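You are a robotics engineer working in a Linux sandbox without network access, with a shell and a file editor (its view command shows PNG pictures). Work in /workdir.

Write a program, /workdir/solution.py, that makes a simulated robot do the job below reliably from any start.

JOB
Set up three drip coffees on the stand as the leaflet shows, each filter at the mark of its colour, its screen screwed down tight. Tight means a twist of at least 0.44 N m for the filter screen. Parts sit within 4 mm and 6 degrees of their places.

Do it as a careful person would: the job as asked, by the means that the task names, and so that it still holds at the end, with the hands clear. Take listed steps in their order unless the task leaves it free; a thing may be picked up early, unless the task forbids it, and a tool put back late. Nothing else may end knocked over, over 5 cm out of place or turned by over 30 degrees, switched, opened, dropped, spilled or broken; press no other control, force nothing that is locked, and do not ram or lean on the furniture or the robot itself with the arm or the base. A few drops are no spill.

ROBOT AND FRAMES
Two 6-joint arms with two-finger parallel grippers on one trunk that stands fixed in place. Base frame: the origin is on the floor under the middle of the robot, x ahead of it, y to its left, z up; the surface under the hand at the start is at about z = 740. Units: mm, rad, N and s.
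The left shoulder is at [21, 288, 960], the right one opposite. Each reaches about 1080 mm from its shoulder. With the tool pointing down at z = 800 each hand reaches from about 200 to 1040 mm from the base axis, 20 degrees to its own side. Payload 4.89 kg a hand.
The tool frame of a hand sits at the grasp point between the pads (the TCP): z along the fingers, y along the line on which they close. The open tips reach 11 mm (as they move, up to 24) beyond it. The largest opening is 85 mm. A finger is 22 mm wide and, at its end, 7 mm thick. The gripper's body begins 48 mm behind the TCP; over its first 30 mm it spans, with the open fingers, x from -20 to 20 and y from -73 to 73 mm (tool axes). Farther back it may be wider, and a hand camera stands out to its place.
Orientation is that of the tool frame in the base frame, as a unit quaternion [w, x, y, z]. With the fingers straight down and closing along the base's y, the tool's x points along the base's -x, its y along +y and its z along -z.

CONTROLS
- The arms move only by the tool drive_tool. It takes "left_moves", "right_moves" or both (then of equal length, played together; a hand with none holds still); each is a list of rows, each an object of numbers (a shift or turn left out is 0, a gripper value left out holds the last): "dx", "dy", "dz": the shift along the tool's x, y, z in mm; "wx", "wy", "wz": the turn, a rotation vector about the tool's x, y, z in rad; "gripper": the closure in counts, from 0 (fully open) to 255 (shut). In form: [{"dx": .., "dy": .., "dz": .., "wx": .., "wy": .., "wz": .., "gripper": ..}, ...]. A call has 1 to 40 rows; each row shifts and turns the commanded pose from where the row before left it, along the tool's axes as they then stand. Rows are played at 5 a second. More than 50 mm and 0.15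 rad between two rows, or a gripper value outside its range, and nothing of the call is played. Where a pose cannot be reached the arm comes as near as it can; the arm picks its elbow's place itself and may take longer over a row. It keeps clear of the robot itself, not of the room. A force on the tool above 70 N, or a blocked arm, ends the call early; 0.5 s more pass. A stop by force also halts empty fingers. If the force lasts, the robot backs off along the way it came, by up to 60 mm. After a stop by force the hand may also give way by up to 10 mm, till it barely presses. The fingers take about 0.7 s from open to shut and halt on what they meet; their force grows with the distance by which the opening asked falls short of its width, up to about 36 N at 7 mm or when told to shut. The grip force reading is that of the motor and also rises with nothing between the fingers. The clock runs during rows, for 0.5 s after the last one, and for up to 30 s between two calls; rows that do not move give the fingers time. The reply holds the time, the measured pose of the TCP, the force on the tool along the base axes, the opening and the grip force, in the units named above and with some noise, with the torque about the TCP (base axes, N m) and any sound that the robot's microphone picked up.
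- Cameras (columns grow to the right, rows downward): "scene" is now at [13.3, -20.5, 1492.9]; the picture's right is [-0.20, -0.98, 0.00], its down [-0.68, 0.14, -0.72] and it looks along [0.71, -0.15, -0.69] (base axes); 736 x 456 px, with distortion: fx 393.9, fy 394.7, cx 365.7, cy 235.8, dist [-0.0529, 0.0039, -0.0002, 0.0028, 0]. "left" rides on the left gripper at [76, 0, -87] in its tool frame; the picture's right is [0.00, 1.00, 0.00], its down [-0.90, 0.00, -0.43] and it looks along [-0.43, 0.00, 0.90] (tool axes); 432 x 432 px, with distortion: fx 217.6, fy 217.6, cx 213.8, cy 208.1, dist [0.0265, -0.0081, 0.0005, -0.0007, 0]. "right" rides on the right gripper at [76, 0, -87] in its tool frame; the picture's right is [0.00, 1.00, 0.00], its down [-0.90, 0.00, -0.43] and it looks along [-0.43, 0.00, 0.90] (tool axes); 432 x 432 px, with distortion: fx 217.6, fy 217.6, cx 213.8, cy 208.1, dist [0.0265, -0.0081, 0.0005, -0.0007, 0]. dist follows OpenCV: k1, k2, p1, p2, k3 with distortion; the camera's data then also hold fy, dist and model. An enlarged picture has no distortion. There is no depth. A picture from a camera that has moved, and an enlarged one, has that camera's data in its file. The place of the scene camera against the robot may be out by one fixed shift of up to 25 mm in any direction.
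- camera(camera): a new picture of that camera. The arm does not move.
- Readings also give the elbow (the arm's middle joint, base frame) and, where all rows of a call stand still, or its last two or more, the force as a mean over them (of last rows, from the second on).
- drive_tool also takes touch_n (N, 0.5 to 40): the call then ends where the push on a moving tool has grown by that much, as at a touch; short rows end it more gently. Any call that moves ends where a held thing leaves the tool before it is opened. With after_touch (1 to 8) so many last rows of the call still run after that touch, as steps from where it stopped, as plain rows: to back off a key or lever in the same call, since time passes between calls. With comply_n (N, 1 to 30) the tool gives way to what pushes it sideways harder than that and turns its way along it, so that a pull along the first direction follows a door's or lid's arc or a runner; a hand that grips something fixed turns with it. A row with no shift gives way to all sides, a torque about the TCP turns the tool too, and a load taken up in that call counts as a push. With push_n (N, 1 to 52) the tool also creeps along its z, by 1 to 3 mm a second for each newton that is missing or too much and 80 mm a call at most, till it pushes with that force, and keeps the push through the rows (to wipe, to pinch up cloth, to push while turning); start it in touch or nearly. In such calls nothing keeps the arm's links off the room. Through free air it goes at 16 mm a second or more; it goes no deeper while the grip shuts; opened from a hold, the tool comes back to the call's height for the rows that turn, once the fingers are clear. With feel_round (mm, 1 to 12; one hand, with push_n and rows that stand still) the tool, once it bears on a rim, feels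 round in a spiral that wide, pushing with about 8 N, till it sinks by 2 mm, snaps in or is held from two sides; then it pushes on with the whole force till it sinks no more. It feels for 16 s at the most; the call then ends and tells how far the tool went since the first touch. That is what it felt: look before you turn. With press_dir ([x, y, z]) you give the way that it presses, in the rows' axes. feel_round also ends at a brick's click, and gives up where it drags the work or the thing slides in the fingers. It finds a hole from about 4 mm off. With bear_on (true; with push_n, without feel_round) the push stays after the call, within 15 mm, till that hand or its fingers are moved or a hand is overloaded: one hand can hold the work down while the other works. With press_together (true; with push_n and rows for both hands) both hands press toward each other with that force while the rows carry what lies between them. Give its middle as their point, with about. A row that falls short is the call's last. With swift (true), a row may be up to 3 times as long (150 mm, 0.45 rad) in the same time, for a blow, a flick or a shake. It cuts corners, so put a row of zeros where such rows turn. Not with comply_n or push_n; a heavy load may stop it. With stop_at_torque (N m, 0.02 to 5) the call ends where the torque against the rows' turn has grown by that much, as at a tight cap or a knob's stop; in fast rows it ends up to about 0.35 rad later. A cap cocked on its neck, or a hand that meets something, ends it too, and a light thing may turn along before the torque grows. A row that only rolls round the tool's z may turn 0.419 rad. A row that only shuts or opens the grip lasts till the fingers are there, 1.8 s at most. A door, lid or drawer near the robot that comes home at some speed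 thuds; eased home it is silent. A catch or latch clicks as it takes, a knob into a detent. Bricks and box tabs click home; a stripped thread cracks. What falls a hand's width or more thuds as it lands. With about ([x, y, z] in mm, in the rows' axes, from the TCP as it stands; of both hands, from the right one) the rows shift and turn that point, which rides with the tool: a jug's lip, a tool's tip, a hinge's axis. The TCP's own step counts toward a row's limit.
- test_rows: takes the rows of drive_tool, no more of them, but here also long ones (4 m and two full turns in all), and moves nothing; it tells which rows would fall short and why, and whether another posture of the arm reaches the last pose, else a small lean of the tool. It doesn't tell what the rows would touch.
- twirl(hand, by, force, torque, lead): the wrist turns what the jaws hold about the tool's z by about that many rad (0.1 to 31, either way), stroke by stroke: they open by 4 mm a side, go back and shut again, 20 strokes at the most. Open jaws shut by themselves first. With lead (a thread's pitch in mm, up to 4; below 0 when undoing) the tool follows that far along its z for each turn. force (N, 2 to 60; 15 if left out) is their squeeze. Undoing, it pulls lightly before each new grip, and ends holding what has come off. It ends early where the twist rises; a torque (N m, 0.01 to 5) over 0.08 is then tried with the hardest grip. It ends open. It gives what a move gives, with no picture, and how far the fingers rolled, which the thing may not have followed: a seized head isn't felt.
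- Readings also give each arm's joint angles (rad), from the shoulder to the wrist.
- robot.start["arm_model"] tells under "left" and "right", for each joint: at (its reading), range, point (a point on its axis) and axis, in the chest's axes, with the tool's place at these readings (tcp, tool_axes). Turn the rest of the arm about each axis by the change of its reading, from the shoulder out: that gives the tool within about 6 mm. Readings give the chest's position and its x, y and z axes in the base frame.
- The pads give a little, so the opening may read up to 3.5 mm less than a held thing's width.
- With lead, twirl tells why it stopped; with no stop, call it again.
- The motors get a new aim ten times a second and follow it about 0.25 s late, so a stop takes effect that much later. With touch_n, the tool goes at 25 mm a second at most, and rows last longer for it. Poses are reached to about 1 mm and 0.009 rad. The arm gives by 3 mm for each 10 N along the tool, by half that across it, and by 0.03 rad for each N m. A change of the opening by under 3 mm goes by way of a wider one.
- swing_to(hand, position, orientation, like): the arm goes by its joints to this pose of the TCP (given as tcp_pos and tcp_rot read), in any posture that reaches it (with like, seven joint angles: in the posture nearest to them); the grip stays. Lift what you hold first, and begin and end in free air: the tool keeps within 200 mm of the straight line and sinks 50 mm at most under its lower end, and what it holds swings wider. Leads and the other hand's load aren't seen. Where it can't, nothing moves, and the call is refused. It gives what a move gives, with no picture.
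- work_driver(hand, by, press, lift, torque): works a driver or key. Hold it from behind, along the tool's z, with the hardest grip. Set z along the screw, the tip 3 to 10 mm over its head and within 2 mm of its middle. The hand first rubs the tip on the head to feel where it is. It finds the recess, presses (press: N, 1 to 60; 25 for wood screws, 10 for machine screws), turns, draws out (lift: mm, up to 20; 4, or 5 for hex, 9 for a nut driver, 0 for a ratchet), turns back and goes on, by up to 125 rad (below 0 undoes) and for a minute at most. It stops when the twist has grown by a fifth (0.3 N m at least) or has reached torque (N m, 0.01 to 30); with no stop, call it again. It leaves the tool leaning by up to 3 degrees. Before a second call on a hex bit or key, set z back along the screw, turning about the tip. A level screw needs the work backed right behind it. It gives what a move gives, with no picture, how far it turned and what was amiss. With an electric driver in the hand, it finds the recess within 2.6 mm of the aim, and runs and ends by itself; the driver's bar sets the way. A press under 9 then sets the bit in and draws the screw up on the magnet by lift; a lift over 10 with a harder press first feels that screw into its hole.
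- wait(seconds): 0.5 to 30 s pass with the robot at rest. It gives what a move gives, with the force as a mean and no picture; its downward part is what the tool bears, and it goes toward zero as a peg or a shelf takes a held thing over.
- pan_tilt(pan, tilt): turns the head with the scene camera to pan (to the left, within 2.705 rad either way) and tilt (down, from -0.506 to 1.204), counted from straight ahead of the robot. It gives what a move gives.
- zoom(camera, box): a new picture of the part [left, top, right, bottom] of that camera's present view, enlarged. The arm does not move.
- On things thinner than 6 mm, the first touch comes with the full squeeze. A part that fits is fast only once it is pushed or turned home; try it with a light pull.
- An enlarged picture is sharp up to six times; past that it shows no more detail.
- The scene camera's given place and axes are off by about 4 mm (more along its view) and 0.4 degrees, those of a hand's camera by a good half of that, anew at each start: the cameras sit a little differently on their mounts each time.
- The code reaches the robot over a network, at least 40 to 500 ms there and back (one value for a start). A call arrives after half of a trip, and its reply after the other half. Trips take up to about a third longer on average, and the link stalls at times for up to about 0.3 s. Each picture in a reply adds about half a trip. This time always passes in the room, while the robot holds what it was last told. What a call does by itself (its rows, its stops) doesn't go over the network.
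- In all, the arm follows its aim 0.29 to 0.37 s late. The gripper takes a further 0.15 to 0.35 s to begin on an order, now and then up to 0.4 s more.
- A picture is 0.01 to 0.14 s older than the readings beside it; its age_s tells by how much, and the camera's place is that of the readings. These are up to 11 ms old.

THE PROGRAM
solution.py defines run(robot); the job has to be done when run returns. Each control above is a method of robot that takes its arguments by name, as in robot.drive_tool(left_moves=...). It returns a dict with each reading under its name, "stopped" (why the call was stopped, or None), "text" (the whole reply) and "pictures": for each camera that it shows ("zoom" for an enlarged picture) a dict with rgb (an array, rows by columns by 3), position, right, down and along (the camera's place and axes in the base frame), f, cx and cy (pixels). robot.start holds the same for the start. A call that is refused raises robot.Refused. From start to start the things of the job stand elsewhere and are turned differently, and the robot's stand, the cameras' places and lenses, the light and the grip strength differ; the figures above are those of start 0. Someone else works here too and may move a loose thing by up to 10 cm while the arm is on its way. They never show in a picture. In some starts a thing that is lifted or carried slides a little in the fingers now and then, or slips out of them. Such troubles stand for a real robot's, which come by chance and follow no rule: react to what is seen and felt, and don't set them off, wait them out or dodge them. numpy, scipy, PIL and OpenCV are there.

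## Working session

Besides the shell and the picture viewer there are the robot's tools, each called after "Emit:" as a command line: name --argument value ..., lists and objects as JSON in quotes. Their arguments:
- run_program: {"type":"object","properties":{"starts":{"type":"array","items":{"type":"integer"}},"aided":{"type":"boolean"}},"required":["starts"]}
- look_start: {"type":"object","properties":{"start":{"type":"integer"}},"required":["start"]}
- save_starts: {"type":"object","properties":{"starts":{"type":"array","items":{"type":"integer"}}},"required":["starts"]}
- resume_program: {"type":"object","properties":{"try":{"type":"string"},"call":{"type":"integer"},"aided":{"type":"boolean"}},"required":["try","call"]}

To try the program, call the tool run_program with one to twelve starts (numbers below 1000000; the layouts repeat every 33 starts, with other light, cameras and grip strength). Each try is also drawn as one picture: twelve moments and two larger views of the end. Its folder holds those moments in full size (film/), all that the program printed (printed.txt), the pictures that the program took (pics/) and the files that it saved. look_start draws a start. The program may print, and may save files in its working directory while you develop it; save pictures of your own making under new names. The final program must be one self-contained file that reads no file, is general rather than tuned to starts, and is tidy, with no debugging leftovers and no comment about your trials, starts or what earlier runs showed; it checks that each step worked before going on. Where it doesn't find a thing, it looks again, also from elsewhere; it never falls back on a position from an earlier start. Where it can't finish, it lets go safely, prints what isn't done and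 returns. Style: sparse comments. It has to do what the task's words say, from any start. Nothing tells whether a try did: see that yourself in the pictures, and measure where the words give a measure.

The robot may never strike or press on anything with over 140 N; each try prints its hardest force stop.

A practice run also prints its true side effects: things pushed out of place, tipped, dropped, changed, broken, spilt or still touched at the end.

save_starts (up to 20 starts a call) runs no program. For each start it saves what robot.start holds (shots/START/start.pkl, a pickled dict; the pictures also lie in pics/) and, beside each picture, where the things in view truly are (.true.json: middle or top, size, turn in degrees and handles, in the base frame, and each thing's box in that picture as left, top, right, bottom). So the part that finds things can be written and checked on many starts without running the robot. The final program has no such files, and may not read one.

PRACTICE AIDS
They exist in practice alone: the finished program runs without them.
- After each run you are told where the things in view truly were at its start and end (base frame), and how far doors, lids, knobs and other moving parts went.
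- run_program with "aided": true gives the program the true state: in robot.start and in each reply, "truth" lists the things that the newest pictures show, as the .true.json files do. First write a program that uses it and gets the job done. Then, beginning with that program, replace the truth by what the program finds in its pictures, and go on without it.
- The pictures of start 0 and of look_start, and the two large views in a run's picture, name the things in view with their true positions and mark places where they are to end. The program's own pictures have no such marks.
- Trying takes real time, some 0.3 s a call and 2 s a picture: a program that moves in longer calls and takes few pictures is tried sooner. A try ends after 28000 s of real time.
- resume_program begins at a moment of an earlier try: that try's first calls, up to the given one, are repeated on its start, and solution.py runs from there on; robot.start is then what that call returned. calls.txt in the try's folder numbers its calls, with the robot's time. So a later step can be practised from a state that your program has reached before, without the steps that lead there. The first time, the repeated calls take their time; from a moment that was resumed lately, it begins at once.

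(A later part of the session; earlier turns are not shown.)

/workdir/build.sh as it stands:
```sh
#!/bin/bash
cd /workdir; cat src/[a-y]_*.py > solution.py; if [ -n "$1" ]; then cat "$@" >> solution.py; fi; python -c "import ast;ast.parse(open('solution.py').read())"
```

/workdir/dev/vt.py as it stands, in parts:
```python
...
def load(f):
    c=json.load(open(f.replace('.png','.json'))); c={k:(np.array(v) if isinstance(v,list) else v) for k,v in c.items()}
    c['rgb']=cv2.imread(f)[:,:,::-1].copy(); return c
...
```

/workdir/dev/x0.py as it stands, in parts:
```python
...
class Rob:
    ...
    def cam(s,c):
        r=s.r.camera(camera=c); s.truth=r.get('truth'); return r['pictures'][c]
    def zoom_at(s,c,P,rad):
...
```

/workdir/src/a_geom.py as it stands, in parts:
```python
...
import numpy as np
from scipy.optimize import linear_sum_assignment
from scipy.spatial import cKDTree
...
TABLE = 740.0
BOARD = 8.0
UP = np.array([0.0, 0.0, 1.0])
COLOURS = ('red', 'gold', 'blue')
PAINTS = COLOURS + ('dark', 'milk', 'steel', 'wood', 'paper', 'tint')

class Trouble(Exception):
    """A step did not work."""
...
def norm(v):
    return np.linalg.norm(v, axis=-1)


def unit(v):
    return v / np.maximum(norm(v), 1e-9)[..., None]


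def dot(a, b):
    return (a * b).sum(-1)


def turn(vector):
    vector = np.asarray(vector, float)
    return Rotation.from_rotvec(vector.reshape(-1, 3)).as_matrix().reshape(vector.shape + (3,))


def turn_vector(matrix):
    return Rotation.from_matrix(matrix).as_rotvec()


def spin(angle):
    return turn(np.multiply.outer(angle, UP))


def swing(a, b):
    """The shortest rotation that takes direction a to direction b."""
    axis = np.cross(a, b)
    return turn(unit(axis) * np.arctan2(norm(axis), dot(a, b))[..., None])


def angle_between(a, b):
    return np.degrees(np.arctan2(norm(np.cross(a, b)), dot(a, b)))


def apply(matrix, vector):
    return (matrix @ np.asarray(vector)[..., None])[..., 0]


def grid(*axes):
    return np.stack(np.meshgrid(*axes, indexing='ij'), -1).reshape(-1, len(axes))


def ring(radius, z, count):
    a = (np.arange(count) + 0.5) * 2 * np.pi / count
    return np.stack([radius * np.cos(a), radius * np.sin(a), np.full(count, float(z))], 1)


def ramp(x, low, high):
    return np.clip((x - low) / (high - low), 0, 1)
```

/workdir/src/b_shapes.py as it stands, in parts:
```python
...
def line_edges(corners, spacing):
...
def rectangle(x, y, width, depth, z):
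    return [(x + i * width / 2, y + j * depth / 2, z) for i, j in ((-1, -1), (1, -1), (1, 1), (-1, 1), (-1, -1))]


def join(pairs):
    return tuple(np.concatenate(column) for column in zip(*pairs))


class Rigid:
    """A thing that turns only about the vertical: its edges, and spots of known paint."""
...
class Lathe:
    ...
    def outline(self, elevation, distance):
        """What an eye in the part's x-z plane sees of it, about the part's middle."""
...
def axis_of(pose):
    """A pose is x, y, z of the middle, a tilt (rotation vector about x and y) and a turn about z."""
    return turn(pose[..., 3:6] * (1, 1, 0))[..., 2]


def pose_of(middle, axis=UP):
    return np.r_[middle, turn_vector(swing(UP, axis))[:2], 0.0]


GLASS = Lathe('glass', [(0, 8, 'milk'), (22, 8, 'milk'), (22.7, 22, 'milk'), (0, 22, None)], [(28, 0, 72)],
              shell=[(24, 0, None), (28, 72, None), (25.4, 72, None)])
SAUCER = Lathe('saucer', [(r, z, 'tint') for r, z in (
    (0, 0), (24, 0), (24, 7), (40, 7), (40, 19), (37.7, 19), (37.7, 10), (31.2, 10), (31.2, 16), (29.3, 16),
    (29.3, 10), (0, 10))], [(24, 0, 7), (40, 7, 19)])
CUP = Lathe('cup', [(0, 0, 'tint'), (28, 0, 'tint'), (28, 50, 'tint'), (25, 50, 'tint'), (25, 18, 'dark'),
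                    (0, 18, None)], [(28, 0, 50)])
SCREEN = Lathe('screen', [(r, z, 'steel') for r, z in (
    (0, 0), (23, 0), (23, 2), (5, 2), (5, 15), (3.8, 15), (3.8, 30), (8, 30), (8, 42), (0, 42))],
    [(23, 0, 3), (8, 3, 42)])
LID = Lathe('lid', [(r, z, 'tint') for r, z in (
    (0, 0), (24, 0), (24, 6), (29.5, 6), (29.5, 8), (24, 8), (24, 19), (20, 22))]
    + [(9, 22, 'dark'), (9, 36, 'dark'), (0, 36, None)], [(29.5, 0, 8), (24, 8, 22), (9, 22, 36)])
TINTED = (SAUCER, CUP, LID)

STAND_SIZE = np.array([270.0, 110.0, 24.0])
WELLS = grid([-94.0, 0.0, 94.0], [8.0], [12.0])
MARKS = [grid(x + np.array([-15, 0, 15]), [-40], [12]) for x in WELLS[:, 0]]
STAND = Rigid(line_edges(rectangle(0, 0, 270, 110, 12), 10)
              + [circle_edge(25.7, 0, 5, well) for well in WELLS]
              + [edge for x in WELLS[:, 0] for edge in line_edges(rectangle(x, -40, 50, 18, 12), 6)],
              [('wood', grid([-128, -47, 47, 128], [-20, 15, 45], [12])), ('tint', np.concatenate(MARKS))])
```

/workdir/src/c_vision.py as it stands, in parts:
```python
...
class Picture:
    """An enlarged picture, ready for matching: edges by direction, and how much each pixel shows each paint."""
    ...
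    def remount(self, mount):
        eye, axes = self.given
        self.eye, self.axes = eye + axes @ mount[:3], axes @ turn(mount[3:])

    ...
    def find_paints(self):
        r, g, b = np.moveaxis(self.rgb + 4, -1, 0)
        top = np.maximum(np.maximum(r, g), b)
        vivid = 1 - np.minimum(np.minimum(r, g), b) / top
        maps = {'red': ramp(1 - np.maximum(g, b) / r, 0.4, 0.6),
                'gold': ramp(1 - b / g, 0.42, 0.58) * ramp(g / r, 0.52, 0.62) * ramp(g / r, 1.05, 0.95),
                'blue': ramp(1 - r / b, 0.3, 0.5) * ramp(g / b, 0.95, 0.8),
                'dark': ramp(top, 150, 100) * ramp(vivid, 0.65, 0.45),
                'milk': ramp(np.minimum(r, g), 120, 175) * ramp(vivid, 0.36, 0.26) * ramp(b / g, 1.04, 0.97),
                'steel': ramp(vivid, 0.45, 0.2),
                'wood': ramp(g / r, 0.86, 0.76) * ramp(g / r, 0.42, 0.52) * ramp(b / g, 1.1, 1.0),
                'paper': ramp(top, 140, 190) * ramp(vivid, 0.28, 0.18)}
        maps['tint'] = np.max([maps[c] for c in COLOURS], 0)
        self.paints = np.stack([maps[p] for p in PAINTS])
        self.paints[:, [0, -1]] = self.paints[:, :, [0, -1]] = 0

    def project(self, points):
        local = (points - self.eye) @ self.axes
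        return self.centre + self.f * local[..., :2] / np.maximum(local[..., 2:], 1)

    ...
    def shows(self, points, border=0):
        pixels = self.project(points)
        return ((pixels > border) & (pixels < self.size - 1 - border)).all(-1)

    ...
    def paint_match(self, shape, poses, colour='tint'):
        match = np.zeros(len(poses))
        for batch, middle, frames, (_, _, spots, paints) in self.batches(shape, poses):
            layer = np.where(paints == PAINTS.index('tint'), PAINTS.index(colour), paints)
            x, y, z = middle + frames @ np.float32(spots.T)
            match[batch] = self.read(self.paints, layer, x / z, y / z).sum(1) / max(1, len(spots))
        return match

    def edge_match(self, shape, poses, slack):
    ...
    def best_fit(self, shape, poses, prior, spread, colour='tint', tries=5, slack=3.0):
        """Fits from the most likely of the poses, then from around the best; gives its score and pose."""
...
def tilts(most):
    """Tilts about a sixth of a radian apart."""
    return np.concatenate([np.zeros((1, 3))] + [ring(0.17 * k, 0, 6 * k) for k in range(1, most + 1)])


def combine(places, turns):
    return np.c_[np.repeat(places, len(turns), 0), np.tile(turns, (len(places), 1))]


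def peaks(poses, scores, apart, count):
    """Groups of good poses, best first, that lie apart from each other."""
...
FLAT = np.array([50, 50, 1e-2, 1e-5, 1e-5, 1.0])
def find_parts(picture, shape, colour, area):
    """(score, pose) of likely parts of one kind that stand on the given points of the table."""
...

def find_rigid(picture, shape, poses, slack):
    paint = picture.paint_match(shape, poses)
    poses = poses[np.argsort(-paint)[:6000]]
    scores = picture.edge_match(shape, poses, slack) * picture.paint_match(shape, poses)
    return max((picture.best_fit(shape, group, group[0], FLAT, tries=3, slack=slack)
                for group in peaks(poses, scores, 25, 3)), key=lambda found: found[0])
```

```bash
cd /workdir; python - <<'E'
s=open('src/a_geom.py').read()
s=s.replace("'wood', 'paper', 'tint')","'wood', 'bamboo', 'paper', 'tint')").replace("BOARD = 8.0\n","")
open('src/a_geom.py','w').write(s)
s=open('src/b_shapes.py').read()
s=s.replace("STAND_SIZE = np.array([270.0, 110.0, 24.0])\n","")
s=s.rstrip()+'''
BOARD = Rigid(line_edges(rectangle(0, 0, 260, 330, 4), 12),
              [('bamboo', grid(np.linspace(-110, 110, 5), np.linspace(-140, 140, 6), [4]))])
LEAFLET = Rigid(line_edges([(0, -213, 0), (0, 213, 0), (150, 213, 265), (150, -213, 265), (0, -213, 0)], 12),
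                [('paper', [(150 * t, y, 265 * t) for t in (0.05, 0.5, 0.92) for y in range(-190, 191, 76)])])
TABLE_TOP = Rigid(line_edges([(600, 600, 0), (50, 600, 0)], 15) + line_edges([(0, 550, 0), (0, -550, 0)], 15)
                  + line_edges([(50, -600, 0), (600, -600, 0)], 15),
                  [('steel', grid([15, 200, 400], [-575, 575], [0]))])

'''
open('src/b_shapes.py','w').write(s)
s=open('src/c_vision.py').read()
s=s.replace("""                'paper':""","""                'bamboo': ramp(vivid, 0.25, 0.35) * ramp(g / r, 0.66, 0.73) * ramp(g / r, 0.97, 0.9),
                'paper':""")
a=s.index("def find_rigid")
s=s[:a]+'''def find_rigid(picture, shape, xs, ys, z, degrees, slack, spread=FLAT):
    """(score, pose) of the likeliest places of a stand, board, leaflet or table; best first."""
    poses = combine(grid(xs, ys, [z]), grid([0], [0], np.radians(degrees)))
    paint = picture.paint_match(shape, poses)
    poses, paint = poses[np.argsort(-paint)[:15000]], np.sort(paint)[::-1][:15000]
    found = [picture.best_fit(shape, group, group[0], spread, tries=3, slack=slack)
             for group in peaks(poses, paint * picture.edge_match(shape, poses, slack), 4 * slack, 5)]
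    return sorted(found, key=lambda entry: -entry[0])


def calibrate(pictures, stand):
    """How a hand's camera sits on its mount, and the stand's pose, from views of the stand."""
    points, tangents = STAND.outline[:2]
    matches = []
    for picture in pictures:
        near = np.arange(-45, 46, 5)
        score, pose = find_rigid(picture, STAND, stand[0] + near, stand[1] + near, stand[2],
                                 np.degrees(stand[5]) + np.arange(-4, 5, 2), 5.0, np.array([50, 50, 4, 0, 0, 1]) + 1e-5)[0]
        if score > 0.35:
            stand = np.r_[pose[:2], stand[2:5], pose[5]]
            matches.append((picture, picture.pull(pose[:3] + points @ spin(pose[5]).T, tangents @ spin(pose[5]).T, 0.6)))
    if len(matches) < 2:
        raise Trouble('the hand camera does not see the stand')

    def misses(x):
        out = [x[:6] / (3, 3, 4, 0.005, 0.005, 0.005)]
        for picture, (targets, normals, weight) in matches:
            picture.remount(x[:6])
            pixels = picture.project((x[6], x[7], stand[2]) + points @ spin(x[8]).T)
            out.append(np.sqrt(weight) * dot(targets - pixels, normals))
        return np.concatenate(out)

    x = least_squares(misses, np.r_[np.zeros(6), stand[[0, 1, 5]]], loss='soft_l1', x_scale='jac').x
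    return x[:6], np.r_[x[6:8], stand[2:5], x[8]]

'''
open('src/c_vision.py','w').write(s)
s=open('src/a_geom.py').read()
s=s.replace("import linear_sum_assignment","import least_squares, linear_sum_assignment")
open('src/a_geom.py','w').write(s)
E
cat > src/d_arm.py <<'E'

# ---------------------------------------------------------------- the arm and the room

SIDES = {'left': -1.0, 'right': 1.0}
ARM_BASE = np.array([60.0, -420.0, 960.0])
WRIST = 242.0
ROLL_LIMIT = np.radians(170)
CAMERA = np.array([76.0, 0.0, -87.0])
CAMERA_AXES = np.array([[0, -0.903, -0.43], [1, 0, 0], [0, -0.43, 0.903]])
PARKED = {'left': np.array([330.0, 430.0, 1000.0]), 'right': np.array([300.0, -520.0, 1000.0])}
ROOMY = 25.0


def tool(heading, lean=0.0):
    """Fingers down with the camera toward the heading; lean tips the fingers that way and the camera up."""
    return spin(heading) @ turn(np.multiply.outer(lean, (0, -1.0, 0))) @ np.diag([1.0, -1.0, -1.0])


def tip_length(opening):
    return np.sqrt(57.5 ** 2 - (opening / 2 - 5.5) ** 2) - 33


@lru_cache(maxsize=None)
def hand_balls(opening):
    """The hand as balls (x, y, z, radius) in the tool frame."""
    y, tip = opening / 2, tip_length(opening)
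    upper, lower = np.array([55 + opening / 12, -63.5 - 0.28 * opening]), np.array([y + 25.7, tip - 51])
    finger = [(8, y + 3.5, tip - back, 3.5) for back in (3, 14, 25, 35)] + [
        (4, y + 10, tip - 11, 4), (4, y + 10, tip - 22, 4), (6, y + 15, tip - 38, 8),
        (12, y + 7.7, tip - 44.5, 7.5), (13, y / 2 + 10.5, tip / 2 - 61, 6.5),
        (9, *lower, 7), (9, *(lower + upper) / 2, 8), (9, *upper, 8)]
    body = [(0, 14, -84, 24), (0, -14, -84, 24), (0, 0, -108, 40), (0, 0, -145, 42), (0, 0, -190, 45),
            (82, 0, -100, 27), (55, 0, -118, 14)] + [(-38, side, z, 15) for side in (-8, 8) for z in (-78, -100)]
    return np.array([(i * x, j * y, z, r) for x, y, z, r in finger for i in (-1, 1) for j in (-1, 1)] + body)


def posture(side, position, rotation):
    """For tool poses: the reach to spare, the wrist's roll, and the arm as balls."""
    mirror = np.array([1, SIDES[side], 1])
    x, y, z = (rotation[..., i] * mirror for i in range(3))
    wrist = position * mirror - WRIST * z - ARM_BASE
    heading = np.arctan2(wrist[..., 1], wrist[..., 0]) - np.arcsin(134 / np.maximum(norm(wrist[..., :2]), 135))
    across = np.stack([-np.sin(heading), np.cos(heading), 0 * heading], -1)
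    link = unit(np.cross(z, across))
    end = wrist - 100 * link - 134 * across
    span = norm(end)[..., None]
    along = (425 ** 2 - 392 ** 2 + span ** 2) / (2 * span)
    elbow = along * unit(end) + np.sqrt(np.maximum(425 ** 2 - along ** 2, 0)) * np.cross(unit(end), across)
    centres = np.stack([wrist, wrist - 20 * z, wrist - 50 * link] + [end + d * across for d in (-10, 45, 100, 150)]
                       + [end + t * (elbow - end) + 7 * across for t in (0.15, 0.3, 0.45, 0.6, 0.8, 1)], -2)
    balls = np.concatenate([(centres + ARM_BASE) * mirror, np.full(centres.shape[:-1] + (1,), 47.0)], -1)
    spare = np.where(np.abs(dot(z, across)) < 0.945, 817 - span[..., 0], -1)
    return spare, np.arctan2(dot(link, y), -dot(link, x)), balls


def place_balls(balls, position, rotation):
    centres = position[..., None, :] + balls[:, :3] @ np.swapaxes(rotation, -1, -2)
    return np.concatenate([centres, np.broadcast_to(balls[:, 3:], centres.shape[:-1] + (1,))], -1)


def load_balls(shape, middle, axis):
    rings = [ring(r, z - shape.height / 2, 12) for r, low, high in shape.blocks for z in (low, high)]
    points = middle + np.concatenate(rings) @ swing(UP, axis).T
    return np.c_[points, np.zeros(len(points))]


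class Part:
    def __init__(self, shape, colour, pose):
        self.shape, self.colour, self.pose, self.well = shape, colour, pose, None

    def __str__(self):
        return f'{self.colour} {self.shape.name}' if self.shape in TINTED else self.shape.name


class Room:
    """What is known of the table and all on it."""

    def __init__(self):
        self.stand = self.leaflet = self.table = None
        self.boards, self.parts, self.marks = [], [], []

    def loose(self):
        return [part for part in self.parts if part.well is None]

    def stack(self, well):
        return sorted((part for part in self.parts if part.well == well), key=lambda part: part.pose[2])

    def wells(self, stand=None):
        stand = self.stand if stand is None else stand
        return stand[..., None, :3] + WELLS @ np.swapaxes(spin(stand[..., 5]), -1, -2)

    def solids(self, skip, flat_things):
        """(middle, axes, half sizes, is round, allowance). Low flat things are known well and allow more."""
        def box(pose, middle, size, allowance=0, pitch=0.0):
            axes = spin(pose[5])
            return pose[:3] + axes @ middle, axes @ turn((0, pitch, 0)), np.array(size) / 2, False, allowance

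        yield box(self.table, (550, 1150, 400), (800, 1000, 2400))
        yield box(self.table, (650, 600, 620), (320, 320, 760))
        yield box(self.leaflet, (110, 0, 112), (80, 426, 305), pitch=np.radians(30))
        if flat_things:
            yield box(self.table, (0, 0, -100), (3000, 3000, 200), 12)
            yield box(self.stand, (0, 0, 0), (270, 110, 24), 6)
        for board in self.boards:
            yield box(board, (0, 0, 0), (260, 330, 8), 7 * flat_things)
            for y in (-162, 162):
                yield box(board, (0, y, 3), (260, 8, 14), 3 * flat_things)
        for part in self.parts:
            if part not in skip:
                axes = swing(UP, axis_of(part.pose))
                for r, low, high in part.shape.blocks:
                    yield (part.pose[:3] + axes[:, 2] * (low + high - part.shape.height) / 2, axes,
                           np.array([r, r, (high - low) / 2]), True, 0)

    def clearance(self, balls, skip=(), flat_things=True):
        """The least gap between each set of balls and the things of the room, up to ROOMY."""
        x, y, z, radius = flat = np.ascontiguousarray(balls.reshape(-1, 4).T, np.float32)
        gap = np.full(len(x), ROOMY, np.float32)
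        for middle, axes, half, is_round, allowance in self.solids(skip, flat_things):
            (cx, cy, cz), (ex, ey, ez) = middle.tolist(), (np.abs(axes) @ half + ROOMY).tolist()
            near = np.flatnonzero((np.abs(y - cy) < ey + radius) & (np.abs(z - cz) < ez + radius)
                                  & (np.abs(x - cx) < ex + radius))
            if len(near):
                local = np.abs((flat[:3, near].T - middle) @ axes)
                if is_round:
                    local[:, 0], local[:, 1] = norm(local[:, :2]), 0
                over = local - half
                distance = norm(np.maximum(over, 0)) + np.minimum(over.max(1), 0)
                gap[near] = np.minimum(gap[near], distance - radius[near] + allowance)
        return gap.reshape(balls.shape[:-1]).min(-1)

    def judge(self, side, position, rotation, balls, skip=()):
        """For tool poses: the reach to spare, the wrist's roll and the clearance of hand and arm."""
        spare, roll, arm = posture(side, position, rotation)
        spare = np.where(np.abs(roll) < ROLL_LIMIT, spare, -1)
        gap, able = np.full(spare.shape, -ROOMY), spare > 0
        if able.any():
            hand = place_balls(balls, position[able], rotation[able])
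            gap[able] = self.clearance(np.concatenate([hand, arm[able]], -2), skip)
        return spare, roll, gap

    def route(self, side, start, goal, balls, skip=()):
        """Tool poses from start to goal that rise clear of everything on the way, or None."""
        (p0, r0), (p1, r1) = start, goal
        x, y, z, w = Rotation.from_matrix(r1 @ r0.T).as_quat(canonical=True)
        twist = 2 * np.arctan2(z, w)
        rest = turn_vector(spin(-twist) @ r1 @ r0.T)
        floor = 12 + max([TABLE + 30] + [part.pose[2] + part.shape.height / 2 + 6
                                         for part in self.loose() if part not in skip])
        low = max(p[2] - (place_balls(balls, p, r) @ (0, 0, 1, -1)).min() for p, r in (start, goal))
        lowest = floor + low if norm(p1[:2] - p0[:2]) > 90 else 0
        base = ARM_BASE * (1, SIDES[side], 1)
        best = None
        for pull, rise in sorted(grid([0, 50, 130, 260], [0, 25, 60, 110, 180]).tolist(), key=sum):
            corners = [np.r_[(p + pull * unit((base - p) * (1, 1, 0)))[:2], max(p[2], lowest, min(p0[2], p1[2])) + rise]
                       for p in (p0, p1)]
            for angle in (twist, twist - np.copysign(2 * np.pi, twist)):
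                steps = int(max(norm(corners[1] - corners[0]) / 40, (abs(angle) + norm(rest)) / 0.14)) + 1
                up, down = (int(np.ceil(norm(a - b) / 30)) for a, b in zip(corners, (p0, p1)))
                positions = np.concatenate([np.linspace(p0, corners[0], up, endpoint=False),
                                            np.linspace(*corners, steps, endpoint=False),
                                            np.linspace(corners[1], p1, down + 1)])
                t = np.clip((np.arange(len(positions)) - up) / steps, 0, 1)
                rotations = spin(t * angle) @ turn(np.outer(t, rest)) @ r0
                spare, roll, _ = posture(side, positions, rotations)
                if (spare[1:].min() < 2 or np.abs(np.diff(roll)).max() > 1
                        or np.abs(roll[1:]).max() > max(ROLL_LIMIT, abs(roll[0]))):
                    continue
                fine = [np.concatenate([a, (a[1:] + a[:-1]) / 2]) for a in (positions, rotations)]
                gap = self.clearance(np.concatenate([place_balls(balls, *fine), posture(side, *fine)[2]], -2), skip)
                wanted = np.minimum(gap[0] + 0.3 * norm(fine[0] - p0), gap[len(t) - 1] + 0.3 * norm(fine[0] - p1))
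                short = (np.minimum(wanted - 2, 16) - gap).max()
                if short <= 0:
                    return positions, rotations
                if gap.min() >= min(6, gap[0], gap[len(t) - 1]) and (best is None or short < best[0]):
                    best = short, (positions, rotations)
        return best and best[1]


class Hand:
    def __init__(self, robot, side, readings):
        self.robot, self.side, self.readings = robot, side, readings
        self.lens, self.mount = robot.start['pictures'][side], np.zeros(6)
        self.span, self.part, self.held = 85.0, None, None

    def read(self, name):
        return self.readings[f'{self.side}_{name}']

    @property
    def position(self):
        return np.array(self.read('tcp_pos'), float)

    @property
    def rotation(self):
        return Rotation.from_quat(np.roll(self.read('tcp_rot'), -1)).as_matrix()

    def balls(self):
        own = hand_balls(self.span)
        return np.concatenate([own, load_balls(self.part.shape, *self.held)]) if self.part else own

    def drive(self, rows, **options):
        """Plays rows; gives the reason if they were stopped."""
        for first in range(0, len(rows), 40):
            self.readings.update(self.robot.drive_tool(**{self.side + '_moves': rows[first:first + 40]}, **options))
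            if self.readings['stopped']:
                break
        return self.readings['stopped']

    def follow(self, positions, rotations, **options):
        shifts = apply(rotations[:-1].transpose(0, 2, 1), np.diff(positions, axis=0))
        turns = turn_vector(rotations[:-1].transpose(0, 2, 1) @ rotations[1:])
        rows = [dict(zip(('dx', 'dy', 'dz', 'wx', 'wy', 'wz'), row)) for row in np.c_[shifts, turns].tolist()]
        return self.drive(rows + [{'dz': 0.0}] * (not options), **options)

    def move(self, position, rotation=None, step=25.0, **options):
        start = self.rotation
        change = np.zeros(3) if rotation is None else turn_vector(rotation @ start.T)
        count = int(max(norm(position - self.position) / step, norm(change) / 0.12)) + 2
        return self.follow(np.linspace(self.position, position, count),
                           turn(np.linspace(0 * change, change, count)) @ start, **options)

    def glide(self, position, rotation=None, step=25.0):
        if self.move(position, rotation, step):
            raise Trouble(f'the {self.side} hand was stopped')

    def feel(self, position, force=4.0):
        """Goes slowly toward a position; tells whether it touched something."""
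        return bool(self.move(position, step=3.5, touch_n=force))

    def aim(self, point, target):
        """Brings a point of the tool frame right over a target; the last bit goes by the wrist, which is finer."""
        for _ in range(5):
            position, rotation = self.position, self.rotation
            miss = (target - position - rotation @ point) * (1, 1, 0)
            if norm(miss) < 0.35:
                return
            if norm(miss) > 1.4:
                self.glide(position + miss)
                continue
            lever = rotation @ (point + (0, 0, WRIST))
            tilted = turn(np.cross(lever, miss - UP * (miss @ lever) / lever[2]) / (lever @ lever)) @ rotation
            self.glide(position + WRIST * (tilted - rotation)[:, 2], tilted)

    def open(self, span):
        if span != self.span:
            self.drive([{'gripper': int(np.clip(3 * (85.3 - span), 0, 255)) if span < 85 else 0}])
        self.span, self.part = span, None

    def close(self, width):
        """Shuts the fingers; tells whether they hold something that wide."""
        self.drive([{'gripper': 255}])
        self.span = width
        return self.holds()

    def holds(self):
        return -4.5 < self.read('opening') - self.span < 2.5

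    def picture(self, point, radius):
        """An enlarged picture of all within a radius of the point."""
        x, y, z = ((point - self.position) @ self.rotation - CAMERA) @ CAMERA_AXES
        z, size = max(z, 50), np.array(self.lens['rgb'].shape[1::-1])
        half = np.clip(self.lens['f'] * radius * norm(np.array([x, y, z])) / z ** 2, 36, size.min() / 2)
        centre = np.clip((self.lens['cx'], self.lens['cy']) + self.lens['f'] * np.array([x, y]) / z, half, size - half)
        box = [int(v) for v in np.r_[centre - half, centre + half]]
        reply = self.robot.zoom(camera=self.side, box=box)
        return Picture(reply['pictures']['zoom'], self.mount)

E
python - <<'E'
import pickle
d=pickle.load(open('/workdir/runs/015_start0/survey.pkl','rb'));print(d[1][0].keys())
E
grep -m3 "zoom" runs/004_start3/calls.txt; awk '/^def run/{f=1} f' runs/014_start13/solution.py | head -40
```

```text
dict_keys(['position', 'right', 'down', 'along', 'f', 'cx', 'cy', 'age_s', 'rgb'])
7 9.9 s zoom
12 17.6 s zoom
21 30.1 s zoom
def run(robot):
    t0=time.time()
    B=Rob2(robot); h='right'
    c=np.array([784,-104.]); yaw=-13
    ex=np.array([np.cos(np.radians(yaw)),np.sin(np.radians(yaw))]); ey=np.array([-ex[1],ex[0]])
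    P=c+ey*8-ex*47
    R=ori(yaw+90)
    B.move(h,[P[0],P[1],900],R,grip=70)
    B.fine(h,[P[0],P[1],800])
    B.move(h,[P[0],P[1],765],step=5,touch_n=5)
    B.move(h,B.cmd[h][0]+[0,0,2])
    B.grip(h,255)
    B.zoom_at('scene',np.r_[c,760],200)
    p=B.cmd[h][0]
    B.move(h,p+[0,0,15],step=5); B.upd(robot.wait(seconds=1)); print(B.last['right_ft_force'],B.last['right_wrist_torque'])
    B.zoom_at('scene',np.r_[c,760],200)
    B.move(h,p+[-40,0,15],ori(yaw+90-35),step=10,astep=.05)
    B.move(h,p+[-40,0,-5],step=3,touch_n=8)
    B.grip(h,70)
    B.move(h,p+[-40,0,150])
    B.zoom_at('scene',np.r_[c,760],200)
    print(time.time()-t0)
```

```bash
cd /workdir; python - <<'E'
s=open('src/d_arm.py').read()
s=s.replace("""        self.boards, self.parts, self.marks = [], [], []
""","""        self.boards, self.parts, self.marks = [], [], []
        self.other_arm = np.zeros((0, 4))
""")
s=s.replace("""        return gap.reshape(balls.shape[:-1]).min(-1)
""","""        for bx, by, bz, size in self.other_arm.tolist():
            gap = np.minimum(gap, np.sqrt((x - bx) ** 2 + (y - by) ** 2 + (z - bz) ** 2) - radius - size)
        return gap.reshape(balls.shape[:-1]).min(-1)
""")
s=s.replace("""class Hand:
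""","""def arm_balls(side, position, rotation, balls):
    return np.concatenate([place_balls(balls, position, rotation), posture(side, position, rotation)[2]], -2)


class Hand:
""")
s=s.replace("gap = self.clearance(np.concatenate([place_balls(balls, *fine), posture(side, *fine)[2]], -2), skip)","gap = self.clearance(arm_balls(side, *fine, balls), skip)")
open('src/d_arm.py','w').write(s)
E
cat > src/e_plan.py <<'E'

# ---------------------------------------------------------------- planning

# Width where it is held, opening to take it, height of the fingertips over its foot.
GRIPS = {GLASS: (56, 74, 42), SAUCER: (80, 85, 6), CUP: (56, 74, 25), SCREEN: (16, 36, 30.5), LID: (18, 38, 24)}
# Height of each part's foot in the stack; the screen's is where it meets the thread.
SEATS = {GLASS: TABLE + 12, SAUCER: TABLE + 77, CUP: TABLE + 87, SCREEN: TABLE + 110, LID: TABLE + 131}
THREAD = 5.0
LEANS = np.radians([0, 10, 20, 30, 38, 45, 52, 58])
HEADINGS = np.radians(np.arange(0, 360, 15))
BACK = 65.0
NEVER = 1e3


def grip_offset(shape, lean):
    """The middle of a held part in the tool frame."""
    width, _, height = GRIPS[shape]
    x = -9 * min(1, lean / 0.8)
    rise = shape.height / 2 - height - (x + 11) * np.sin(lean)
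    return np.array([x, 0, tip_length(width)]) + rise * tool(0, lean)[2]


def grip_pose(shape, pose, heading, lean):
    rotation = swing(UP, axis_of(pose)) @ tool(heading, lean)
    return pose[:3] - rotation @ grip_offset(shape, lean), rotation


@lru_cache(maxsize=None)
def lookout(shape, lean):
    """From where a part is set down to where the camera sees its seat past it, for heading 0."""
    rotation, middle = tool(0, lean), grip_offset(shape, lean)

    def bearing(points):
        return np.arctan2(CAMERA[0] - points[:, 0], points[:, 2] - CAMERA[2])

    hidden = bearing(load_balls(shape, middle, rotation[2])).min()
    for back in range(0, 200, 5):
        shift = np.array([-back, 0, shape.height + 22])
        seat = middle + (ring(31, (27 if shape is SCREEN else 8) - shape.height / 2, 12) - shift) @ rotation
        if bearing(seat).max() < hidden:
            break
    return shift


def strain(spare, roll, gap):
    cost = 40 / (np.maximum(gap, 0) + 1) + 30 / (np.maximum(spare, 0) + 2) + 2 * ramp(np.abs(roll), 2.5, 3)
    return np.where((gap < 2.5) | (spare < 3), NEVER, cost)


def grip_costs(room, side, shape, pose, skip, placing):
    """Cost and wrist roll, by lean and heading, of taking a part at a pose or of setting it down there."""
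    stops = []
    for lean in LEANS:
        position, rotation = grip_pose(shape, pose, HEADINGS, lean)
        above = spin(HEADINGS) @ lookout(shape, lean) if placing else 30 * UP
        stops.append([position, position - BACK / 2 * rotation[..., 2], position - BACK * rotation[..., 2],
                      position + (42 if placing else 15) * UP, position + above])
    rotations = swing(UP, axis_of(pose)) @ np.array([tool(HEADINGS, lean) for lean in LEANS])
    stops = np.swapaxes(stops, 0, 1)
    width, opening, _ = GRIPS[shape]
    spare, roll, gap = room.judge(side, stops, np.broadcast_to(rotations, stops.shape + (3,)),
                                  hand_balls(min(opening, width + 10) if placing else opening), skip)
    spare[1:] += 15 * (spare[1:] > 3)
    return strain(spare.min(0), roll[0], gap.min(0)), roll[0]


def transfers(take, give):
    """(cost, lean, heading to take, heading to give) of the best ways from one pose to another."""
    (take_cost, take_roll), (give_cost, give_roll) = take, give
    rolled, lean = np.abs(take_roll[:, :, None] - give_roll[:, None]), LEANS[:, None, None]
    cost = (take_cost[:, :, None] + give_cost[:, None] + 5 * lean + rolled * (0.2 + lean)
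            + NEVER * ((lean > 0.3) & (rolled > 2.6)))
    best = zip(*np.unravel_index(np.argsort(cost, axis=None)[:6], cost.shape))
    return [(cost[i, j, k], LEANS[i], HEADINGS[j], HEADINGS[k]) for i, j, k in best if cost[i, j, k] < NEVER]


def free_spots(room, part, near):
    """Poses of a part on flat, free places of the table and boards, the handiest first."""
    places = room.table[:3] + grid(np.arange(70, 380, 25), np.arange(-500, 501, 25), [0])
    radius, flat = part.shape.radius, np.ones(len(places), bool)
    for board in room.boards:
        outside = (np.abs((places - board[:3]) @ spin(board[5]))[:, :2] - (130, 165)).max(1)
        flat &= np.abs(outside + 4) > radius + 14
        places[outside < 0, 2] = TABLE + 8
    gap = np.min([norm(places[:, :2] - other.pose[:2]) - other.shape.radius for other in room.parts]
                 + [(np.abs((places - room.stand[:3]) @ spin(room.stand[5]))[:, :2] - (135, 55)).max(1),
                    -((places - room.leaflet[:3]) @ spin(room.leaflet[5]))[:, 0]], 0) - radius
    cost = norm(places[:, :2] - near) - 4 * np.minimum(gap, 60)
    poses = combine(places + UP * part.shape.height / 2, tilts(0))
    return [group[0] for group in peaks(poses[flat & (gap > 22)], -cost[flat & (gap > 22)], 70, 8)]


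HOLD_HEIGHT = SEATS[CUP] + 33
KNOB_HEIGHT = SEATS[SCREEN] + 28.5 + tip_length(16)
DISC_HEIGHT = SEATS[SCREEN] - THREAD + 2 + tip_length(16)


def longest_run(flags):
    edges = np.flatnonzero(np.diff(np.r_[0, flags, 0])).reshape(-1, 2)
    return edges[np.argmax(np.diff(edges))] if len(edges) else (0, 0)


def screwing_plan(room, well, skip=()):
    """(cost, turning side, holding side, holder's pose, headings of a stroke, heading to tighten from) or None."""
    cup = room.stack(well)[2]
    skip, plans = [*skip, *room.stack(well)[2:]], []
    for turner, holder in (('left', 'right'), ('right', 'left')):
        toward = ARM_BASE * (1, SIDES[turner], 1) - cup.pose[:3]
        headings = np.arctan2(toward[1], toward[0]) + np.radians(np.arange(180, -181, -10))
        places = np.array([[np.r_[cup.pose[:2], z]] * len(headings)
                           for z in (DISC_HEIGHT, KNOB_HEIGHT - THREAD, KNOB_HEIGHT + 20)])
        turned = np.array([tool(headings)] * 3)
        reach = room.judge(turner, places, turned, hand_balls(24), skip)[0].min(0).max()
        if reach < 3:
            continue
        rotations = np.concatenate([tool(HEADINGS, np.radians(lean)) for lean in (-70, -75, -65)])
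        stops = np.r_[cup.pose[:2], HOLD_HEIGHT] - np.multiply.outer((5, 35, 70), rotations[..., 2])
        spare, roll, gap = room.judge(holder, stops, np.array([rotations] * 3), hand_balls(72), skip)
        costs = strain(spare.min(0), roll[0], gap.min(0))
        for i in np.argsort(costs)[:8]:
            if costs[i] >= NEVER:
                break
            balls = arm_balls(holder, stops[0, i], rotations[i], hand_balls(56))
            room.other_arm = balls[balls[:, 3] > 5]
            spare, _, gap = room.judge(turner, places, turned, hand_balls(20), skip)
            room.other_arm = balls[:0]
            first, last = longest_run((spare.min(0) > 0) & (gap[1:].min(0) > 8))
            windows = [(min(gap[0, k:k + 8].min(), 15), k) for k in range(first, last - 7)]
            if windows and max(windows)[0] > 2:
                deep_gap, k = max(windows)
                cost = costs[i] + 40 / (deep_gap + 1) + 60 / (reach + 2) + 40 / (last - first)
                plans.append((cost, turner, holder, (stops[0, i], rotations[i]), headings[[first, last - 1]],
                              headings[k]))
    return min(plans, key=lambda plan: plan[0], default=None)


def wells_in_reach(room, stands, spare):
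    """Whether, for these poses of the stand, an upright hand gets above every screen."""
    places = room.wells(stands) * (1, 1, 0) + UP * (KNOB_HEIGHT + 20)
    upright = np.broadcast_to(tool(0), places.shape + (3,))
    return np.max([posture(side, places, upright)[0] for side in SIDES], 0).min(-1) > spare


def stand_move(room, skip=()):
    """The nearest pose of the stand with all wells in reach, to which the way is free; or None."""
    moves = grid(np.arange(-150, 21, 6), np.arange(-90, 91, 6), [0], [0], [0], np.radians(np.arange(-60, 61, 4)))
    moves = moves[wells_in_reach(room, room.stand + moves, 12)]
    moves = moves[np.argsort(norm(moves[:, :2]) + 150 * np.abs(moves[:, 5]))]
    rim = np.concatenate([join(line_edges(rectangle(0, 0, 270, 110, z), 12))[0] for z in (-6, 12)])
    balls = np.c_[rim, np.zeros(len(rim))]
    room.other_arm = balls[:0]
    least = min(8, room.clearance(place_balls(balls, room.stand[:3], spin(room.stand[5])), skip, False) - 1)
    for batch in np.array_split(moves, len(moves) // 100 + 1):
        way = room.stand + np.multiply.outer((0.25, 0.5, 0.75, 1), batch)
        swept = place_balls(balls, way[..., :3], spin(way[..., 5]))
        free = (room.clearance(swept, skip, False).min(0) > least) & (swept[-1, ..., 0].min(-1) > room.table[0] + 15)
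        if free.any():
            return room.stand + batch[np.argmax(free)]
    return None

E
cat > src/f_job.py <<'E'

# ---------------------------------------------------------------- the job

STEPS = (GLASS, SAUCER, CUP, SCREEN, LID)
LOOSE = np.array([15, 15, 6, 0.3, 0.3, 1e-3])
STANDING = np.array([6, 6, 0.7, 0.01, 0.01, 1e-3])
SURE = 0.42
TIGHT = 0.54


class Job:
    def __init__(self, robot):
        self.robot, self.room = robot, Room()
        readings = dict(robot.start)
        self.hands = {side: Hand(robot, side, readings) for side in SIDES}
        self.scene_shift = np.zeros(3)
        self.tight = set()

    # ---- getting about

    def other(self, hand):
        return next(other for other in self.hands.values() if other is not hand)

    def travel(self, hand, position, rotation, skip=(), alone=True):
        other = self.other(hand)
        if alone:
            self.park(other)
        balls = arm_balls(other.side, other.position, other.rotation, other.balls())
        self.room.other_arm = balls[balls[:, 3] > 5]
        path = self.room.route(hand.side, (hand.position, hand.rotation), (position, rotation), hand.balls(), skip)
        self.room.other_arm = balls[:0]
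        if path is None:
            raise Trouble(f'no free way for the {hand.side} hand')
        if hand.follow(*path):
            raise Trouble(f'the {hand.side} hand was stopped on its way')
        if norm(hand.position - position) > 4 or norm(turn_vector(rotation @ hand.rotation.T)) > 0.02:
            hand.glide(position, rotation)
        if norm(hand.position - position) > 8:
            raise Trouble(f'the {hand.side} hand did not get there')

    def park(self, hand):
        if norm(hand.position - PARKED[hand.side]) < 15:
            return
        if self.room.table is None:
            hand.glide(PARKED[hand.side], tool(np.pi), 40)
        else:
            self.travel(hand, PARKED[hand.side], tool(np.pi), alone=False)

    def viewpoints(self, hand, point, distance):
        """Poses from which a hand's camera looks at a point, with their costs and wrist rolls."""
        rotations = np.concatenate([tool(HEADINGS, lean) for lean in LEANS[:6]])
        positions = point - rotations @ (CAMERA + distance * CAMERA_AXES[:, 2])
        spare, roll, gap = self.room.judge(hand.side, positions, rotations, hand.balls())
        return positions, rotations, strain(spare, roll, gap - 15) + 6 * np.repeat(LEANS[:6], len(HEADINGS)), roll

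    # ---- seeing

    def overview(self):
        """The whole table from the head, then its thirds enlarged."""
        for hand in self.hands.values():
            self.park(hand)
        self.robot.pan_tilt(pan=0.0, tilt=0.72)
        lens, pictures = self.robot.start['pictures']['scene'], []
        size = np.array(lens['rgb'].shape[1::-1])
        for u, v, width in ((0.07, -0.04, 0.73), (-0.26, 0, 0.35), (0.08, 0, 0.35), (0.42, 0, 0.35)):
            centre, half = (lens['cx'], lens['cy']) + lens['f'] * np.array([u, v]), lens['f'] * width * size / size[0]
            box = [int(x) for x in np.r_[np.maximum(centre - half, 0), np.minimum(centre + half, size)]]
            pictures.append(Picture(self.robot.zoom(camera='scene', box=box)['pictures']['zoom']))
        return pictures

    def survey(self):
        """Finds the stand, the furniture and the loose parts with the head camera."""
        room, pictures = self.room, self.overview()
        wide, thirds = pictures[0], pictures[1:]

        def correct():
            for picture in pictures:
                picture.remount(np.r_[self.scene_shift @ picture.given[1], 0, 0, 0])

        correct()
        xs, ys, height = np.arange(560, 1100, 8), np.arange(-700, 500, 8), TABLE + 12
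        for picture in thirds[1], thirds[0], thirds[2]:
            score, stand = find_rigid(picture, STAND, xs, ys[picture.shows(grid([830], ys, [height]), 30)], height,
                                      np.arange(0, 360, 5), 6.0, FLAT + (0, 0, 15 * (room.stand is None), 0, 0, 0))[0]
            if score > SURE:
                break
        if room.stand is None:
            if score < SURE:
                raise Trouble('the stand is not to be seen')
            self.scene_shift[2] = height - stand[2]
            correct()
            room.stand = np.r_[stand[:2], height, stand[3:]]
            self.read_marks(picture)
        elif score > SURE and norm(room.wells(stand) - room.wells()).max() > 10:
            self.stand_moved(stand)
        room.table = find_rigid(wide, TABLE_TOP, np.arange(500, 760, 6), np.arange(-350, 150, 6), TABLE,
                                np.arange(-6, 7, 1.5), 6.0)[0][1]
        room.leaflet = find_rigid(wide, LEAFLET, np.arange(850, 1250, 10), np.arange(-500, 300, 10), TABLE,
                                  np.arange(-42, 43, 3), 8.0)[0][1]
        found = [find_rigid(wide, BOARD, xs, room.table[1] + side * np.arange(80, 480, 8), TABLE + 4,
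                            np.arange(-45, 46, 3), 7.0)[0] for side in (1, -1)]
        room.boards = [pose for score, pose in found if score > 0.3]
        self.note_parts(thirds, room.table[:2] + (340, 0), 800)

    def read_marks(self, picture):
        stand = self.room.stand
        u, v = np.int32(picture.project(stand[:3] + np.array(MARKS) @ spin(stand[5]).T) + 0.5).T
        shares = picture.paints[:len(COLOURS), v, u].mean(1).T
        self.room.marks = [COLOURS[i] for i in linear_sum_assignment(-shares)[1]]

    def stand_moved(self, stand):
        room = self.room
        for part in room.parts:
            if part.well is not None:
                part.pose[:3] = stand[:3] + spin(stand[5] - room.stand[5]) @ (part.pose[:3] - room.stand[:3])
        room.stand = stand

    def missing(self):
        """(shape, colour) of each part that is still needed and has no known place."""
        wanted = [(shape, colour if shape in TINTED else 'tint') for shape in STEPS for colour in COLOURS]
        for part in self.room.parts + [hand.part for hand in self.hands.values() if hand.part]:
            wanted.remove((part.shape, part.colour))
        return wanted

    def note_parts(self, pictures, centre, radius):
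        """Looks for loose parts round a point of the table, and brings their places up to date."""
        room = self.room
        area = room.table[:2] + grid(np.arange(15, 640, 4), np.arange(-585, 586, 4))
        card = (area - room.leaflet[:2]) @ spin(room.leaflet[5])[:2, :2]
        stand = np.abs((area - room.stand[:2]) @ spin(room.stand[5])[:2, :2])
        area = area[(norm(area - centre) < radius) & ~((card[:, 0] > -15) & (np.abs(card[:, 1]) < 225))
                    & (stand > (140, 60)).any(1)]
        near = [part for part in room.loose() if norm(part.pose[:2] - centre) < radius + 110]
        kinds = list(dict.fromkeys([(part.shape, part.colour) for part in near] + self.missing()))
        sights = [(score, kind, pose) for picture in pictures for kind in kinds
                  for score, pose in find_parts(picture, *kind, area) if score > SURE]
        taken = []
        for _, kind, pose in sorted(sights, key=lambda sight: -sight[0]):
            room_for = self.missing().count(kind) + sum((part.shape, part.colour) == kind for part in near)
            if (sum(other == kind for other, _ in taken) < room_for
                    and all(norm(pose[:2] - place[:2]) > 0.7 * (kind[0].radius + other[0].radius) for other, place in taken)):
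                taken.append((kind, pose))
        for kind in kinds:
            known = [part for part in near if (part.shape, part.colour) == kind]
            poses = [pose for other, pose in taken if other == kind]
            cost = np.array([[min(norm(pose[:2] - part.pose[:2]), 300) for part in known]
                             + [130] * self.missing().count(kind) for pose in poses])
            for i, j in zip(*linear_sum_assignment(cost)) if poses else ():
                if j >= len(known):
                    room.parts.append(Part(*kind, poses[i]))
                elif cost[i, j] < 130:
                    known[j].pose = poses[i]

    def search(self):
        """Looks over the table with the hand cameras for parts that the head does not see."""
        for x, y in grid([150, 400], [-400, -130, 130, 400]):
            if not self.missing():
                return
            hand, point = self.hands['left' if y > 0 else 'right'], self.room.table[:3] + (x, y, 20)
            positions, rotations, costs, _ = self.viewpoints(hand, point, 340)
            if costs.min() < NEVER:
                self.travel(hand, positions[np.argmin(costs)], rotations[np.argmin(costs)])
                self.note_parts([hand.picture(point, 230)], point[:2], 230)

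    def calibrate(self):
        """Each hand looks at the stand from several sides; that also shows how far off the head camera is."""
        room, stands = self.room, []
        for hand in self.hands.values():
            pictures = []
            for wish, distance in ((0, 330), (1.3, 230), (2.6, 330), (-1.5, 260)):
                positions, rotations, costs, roll = self.viewpoints(hand, room.stand[:3], distance)
                best = np.argmin(costs + 8 * np.abs(roll - wish))
                if costs[best] < NEVER:
                    self.travel(hand, positions[best], rotations[best])
                    pictures.append(hand.picture(room.stand[:3], 165))
            hand.mount, stand = calibrate(pictures, room.stand)
            stands.append(stand)
        shift = np.mean(stands, 0)[:3] - room.stand[:3]
        self.scene_shift += shift
        room.stand = np.mean(stands, 0)
        for pose in [room.table, room.leaflet] + room.boards + [part.pose for part in room.parts]:
            pose[:3] += shift

    def measure(self, hand, part, pose, spread=LOOSE, reach=9):
        """(score, pose) of a part that is near the given pose, from a close picture."""
        shape = part.shape
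        picture = hand.picture(pose[:3], np.hypot(shape.radius, shape.height / 2) + reach + 3)
        near = np.arange(-reach, reach + 1, 3)
        poses = combine(pose[:3] + grid(near, near, near[np.abs(near) < spread[2]]),
                        pose[3:] + tilts(2 if spread[3] > 0.1 else 0))
        return picture.best_fit(shape, poses, pose, spread, part.colour, tries=8)

    def sight_stand(self, hand):
        room = self.room
        picture = hand.picture(room.stand[:3], 165)
        near = np.arange(-12, 13, 3)
        score, pose = find_rigid(picture, STAND, room.stand[0] + near, room.stand[1] + near, room.stand[2],
                                 np.degrees(room.stand[5]) + np.arange(-4, 5, 2), 3.0)[0]
        if score < 0.3:
            raise Trouble('the stand is not where it was')
        self.stand_moved(pose)

    # ---- taking and setting down

    def pick(self, hand, part, heading, lean):
        """Takes a part and lifts it. Gives False if a closer look calls for another plan."""
        room, shape = self.room, part.shape
        width, opening, tips = GRIPS[shape]
        position, rotation = grip_pose(shape, part.pose, heading, lean)
        hand.open(opening)
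        self.travel(hand, position - BACK * rotation[:, 2], rotation)
        expected = part.pose.copy()
        if part.pose[2] < TABLE + 50:
            self.note_parts([hand.picture(part.pose[:3], 170)], part.pose[:2], 150)
        if norm(part.pose[:2] - expected[:2]) > 25:
            return False
        score, pose = self.measure(hand, part, part.pose)
        if score < 0.35:
            room.parts.remove(part)
            raise Trouble(f'the {part} is not where it was')
        part.pose = pose
        position, rotation = grip_pose(shape, pose, heading, lean)
        stops = position - np.outer((0, BACK / 2, BACK), rotation[:, 2])
        spare, _, gap = room.judge(hand.side, stops, np.array([rotation] * 3), hand_balls(opening), [part])
        if spare.min() < 2 or gap.min() < 2:
            return False
        above = position - min(BACK, (shape.height - tips + 6) / np.cos(lean)) * rotation[:, 2]
        hand.glide(above, rotation)
        if shape is SAUCER:
            hand.aim(np.zeros(3), above)
        if hand.feel(hand.position + (position - above), 5) or not hand.close(width):
            hand.open(opening)
            hand.glide(hand.position - BACK * rotation[:, 2])
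            raise Trouble(f'the fingers missed the {part}')
        room.parts.remove(part)
        middle = (pose[:3] - hand.position) @ hand.rotation
        hand.part, hand.held = part, (middle * (1, 0, 1), unit(axis_of(pose) @ hand.rotation * (1, 0, 1)))
        hand.glide(hand.position + 30 * UP, step=12)
        if not hand.holds():
            raise Trouble(f'the {part} slipped out')
        return True

    def inspect(self, hand):
        """Sees how the part sits in the fingers."""
        middle, axis = hand.held
        position, rotation = hand.position, hand.rotation
        score, pose = self.measure(hand, hand.part, pose_of(position + rotation @ middle, rotation @ axis),
                                   np.array([8, 8, 10, 0.3, 0.3, 1e-3]))
        if not hand.holds():
            raise Trouble(f'the {hand.part} slipped out')
        if score > 0.25:
            hand.held = (pose[:3] - position) @ rotation, axis_of(pose) @ rotation

    def seat(self, shape, well):
        """The pose that a part is to have on its stack."""
        stack = self.room.stack(well)
        under = self.room.wells()[well] if not stack else stack[min(len(stack), 3) - 1].pose
        return pose_of(np.r_[under[:2], SEATS[shape] + shape.height / 2])

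    def sight_seat(self, hand, well):
        """Looks past the held part at what it is to stand on."""
        stack = self.room.stack(well)[:3]
        if not stack:
            return self.sight_stand(hand)
        score, pose = self.measure(hand, stack[-1], stack[-1].pose * (1, 1, 1, 0, 0, 0), STANDING)
        if score < 0.3:
            raise Trouble(f'the {stack[-1]} is not on its place any more')
        stack[-1].pose[:2] = pose[:2]

    def place(self, hand, heading, lean, goal, well=None):
        """Sets the held part down at a pose: on a well's stack, or on a free spot."""
        room, part = self.room, hand.part
        shape, half = part.shape, part.shape.height / 2
        position, rotation = grip_pose(shape, goal, heading, lean)
        self.travel(hand, position + spin(heading) @ lookout(shape, lean), rotation)
        if well is None:
            self.note_parts([hand.picture(goal[:3], 150)], goal[:2], 130)
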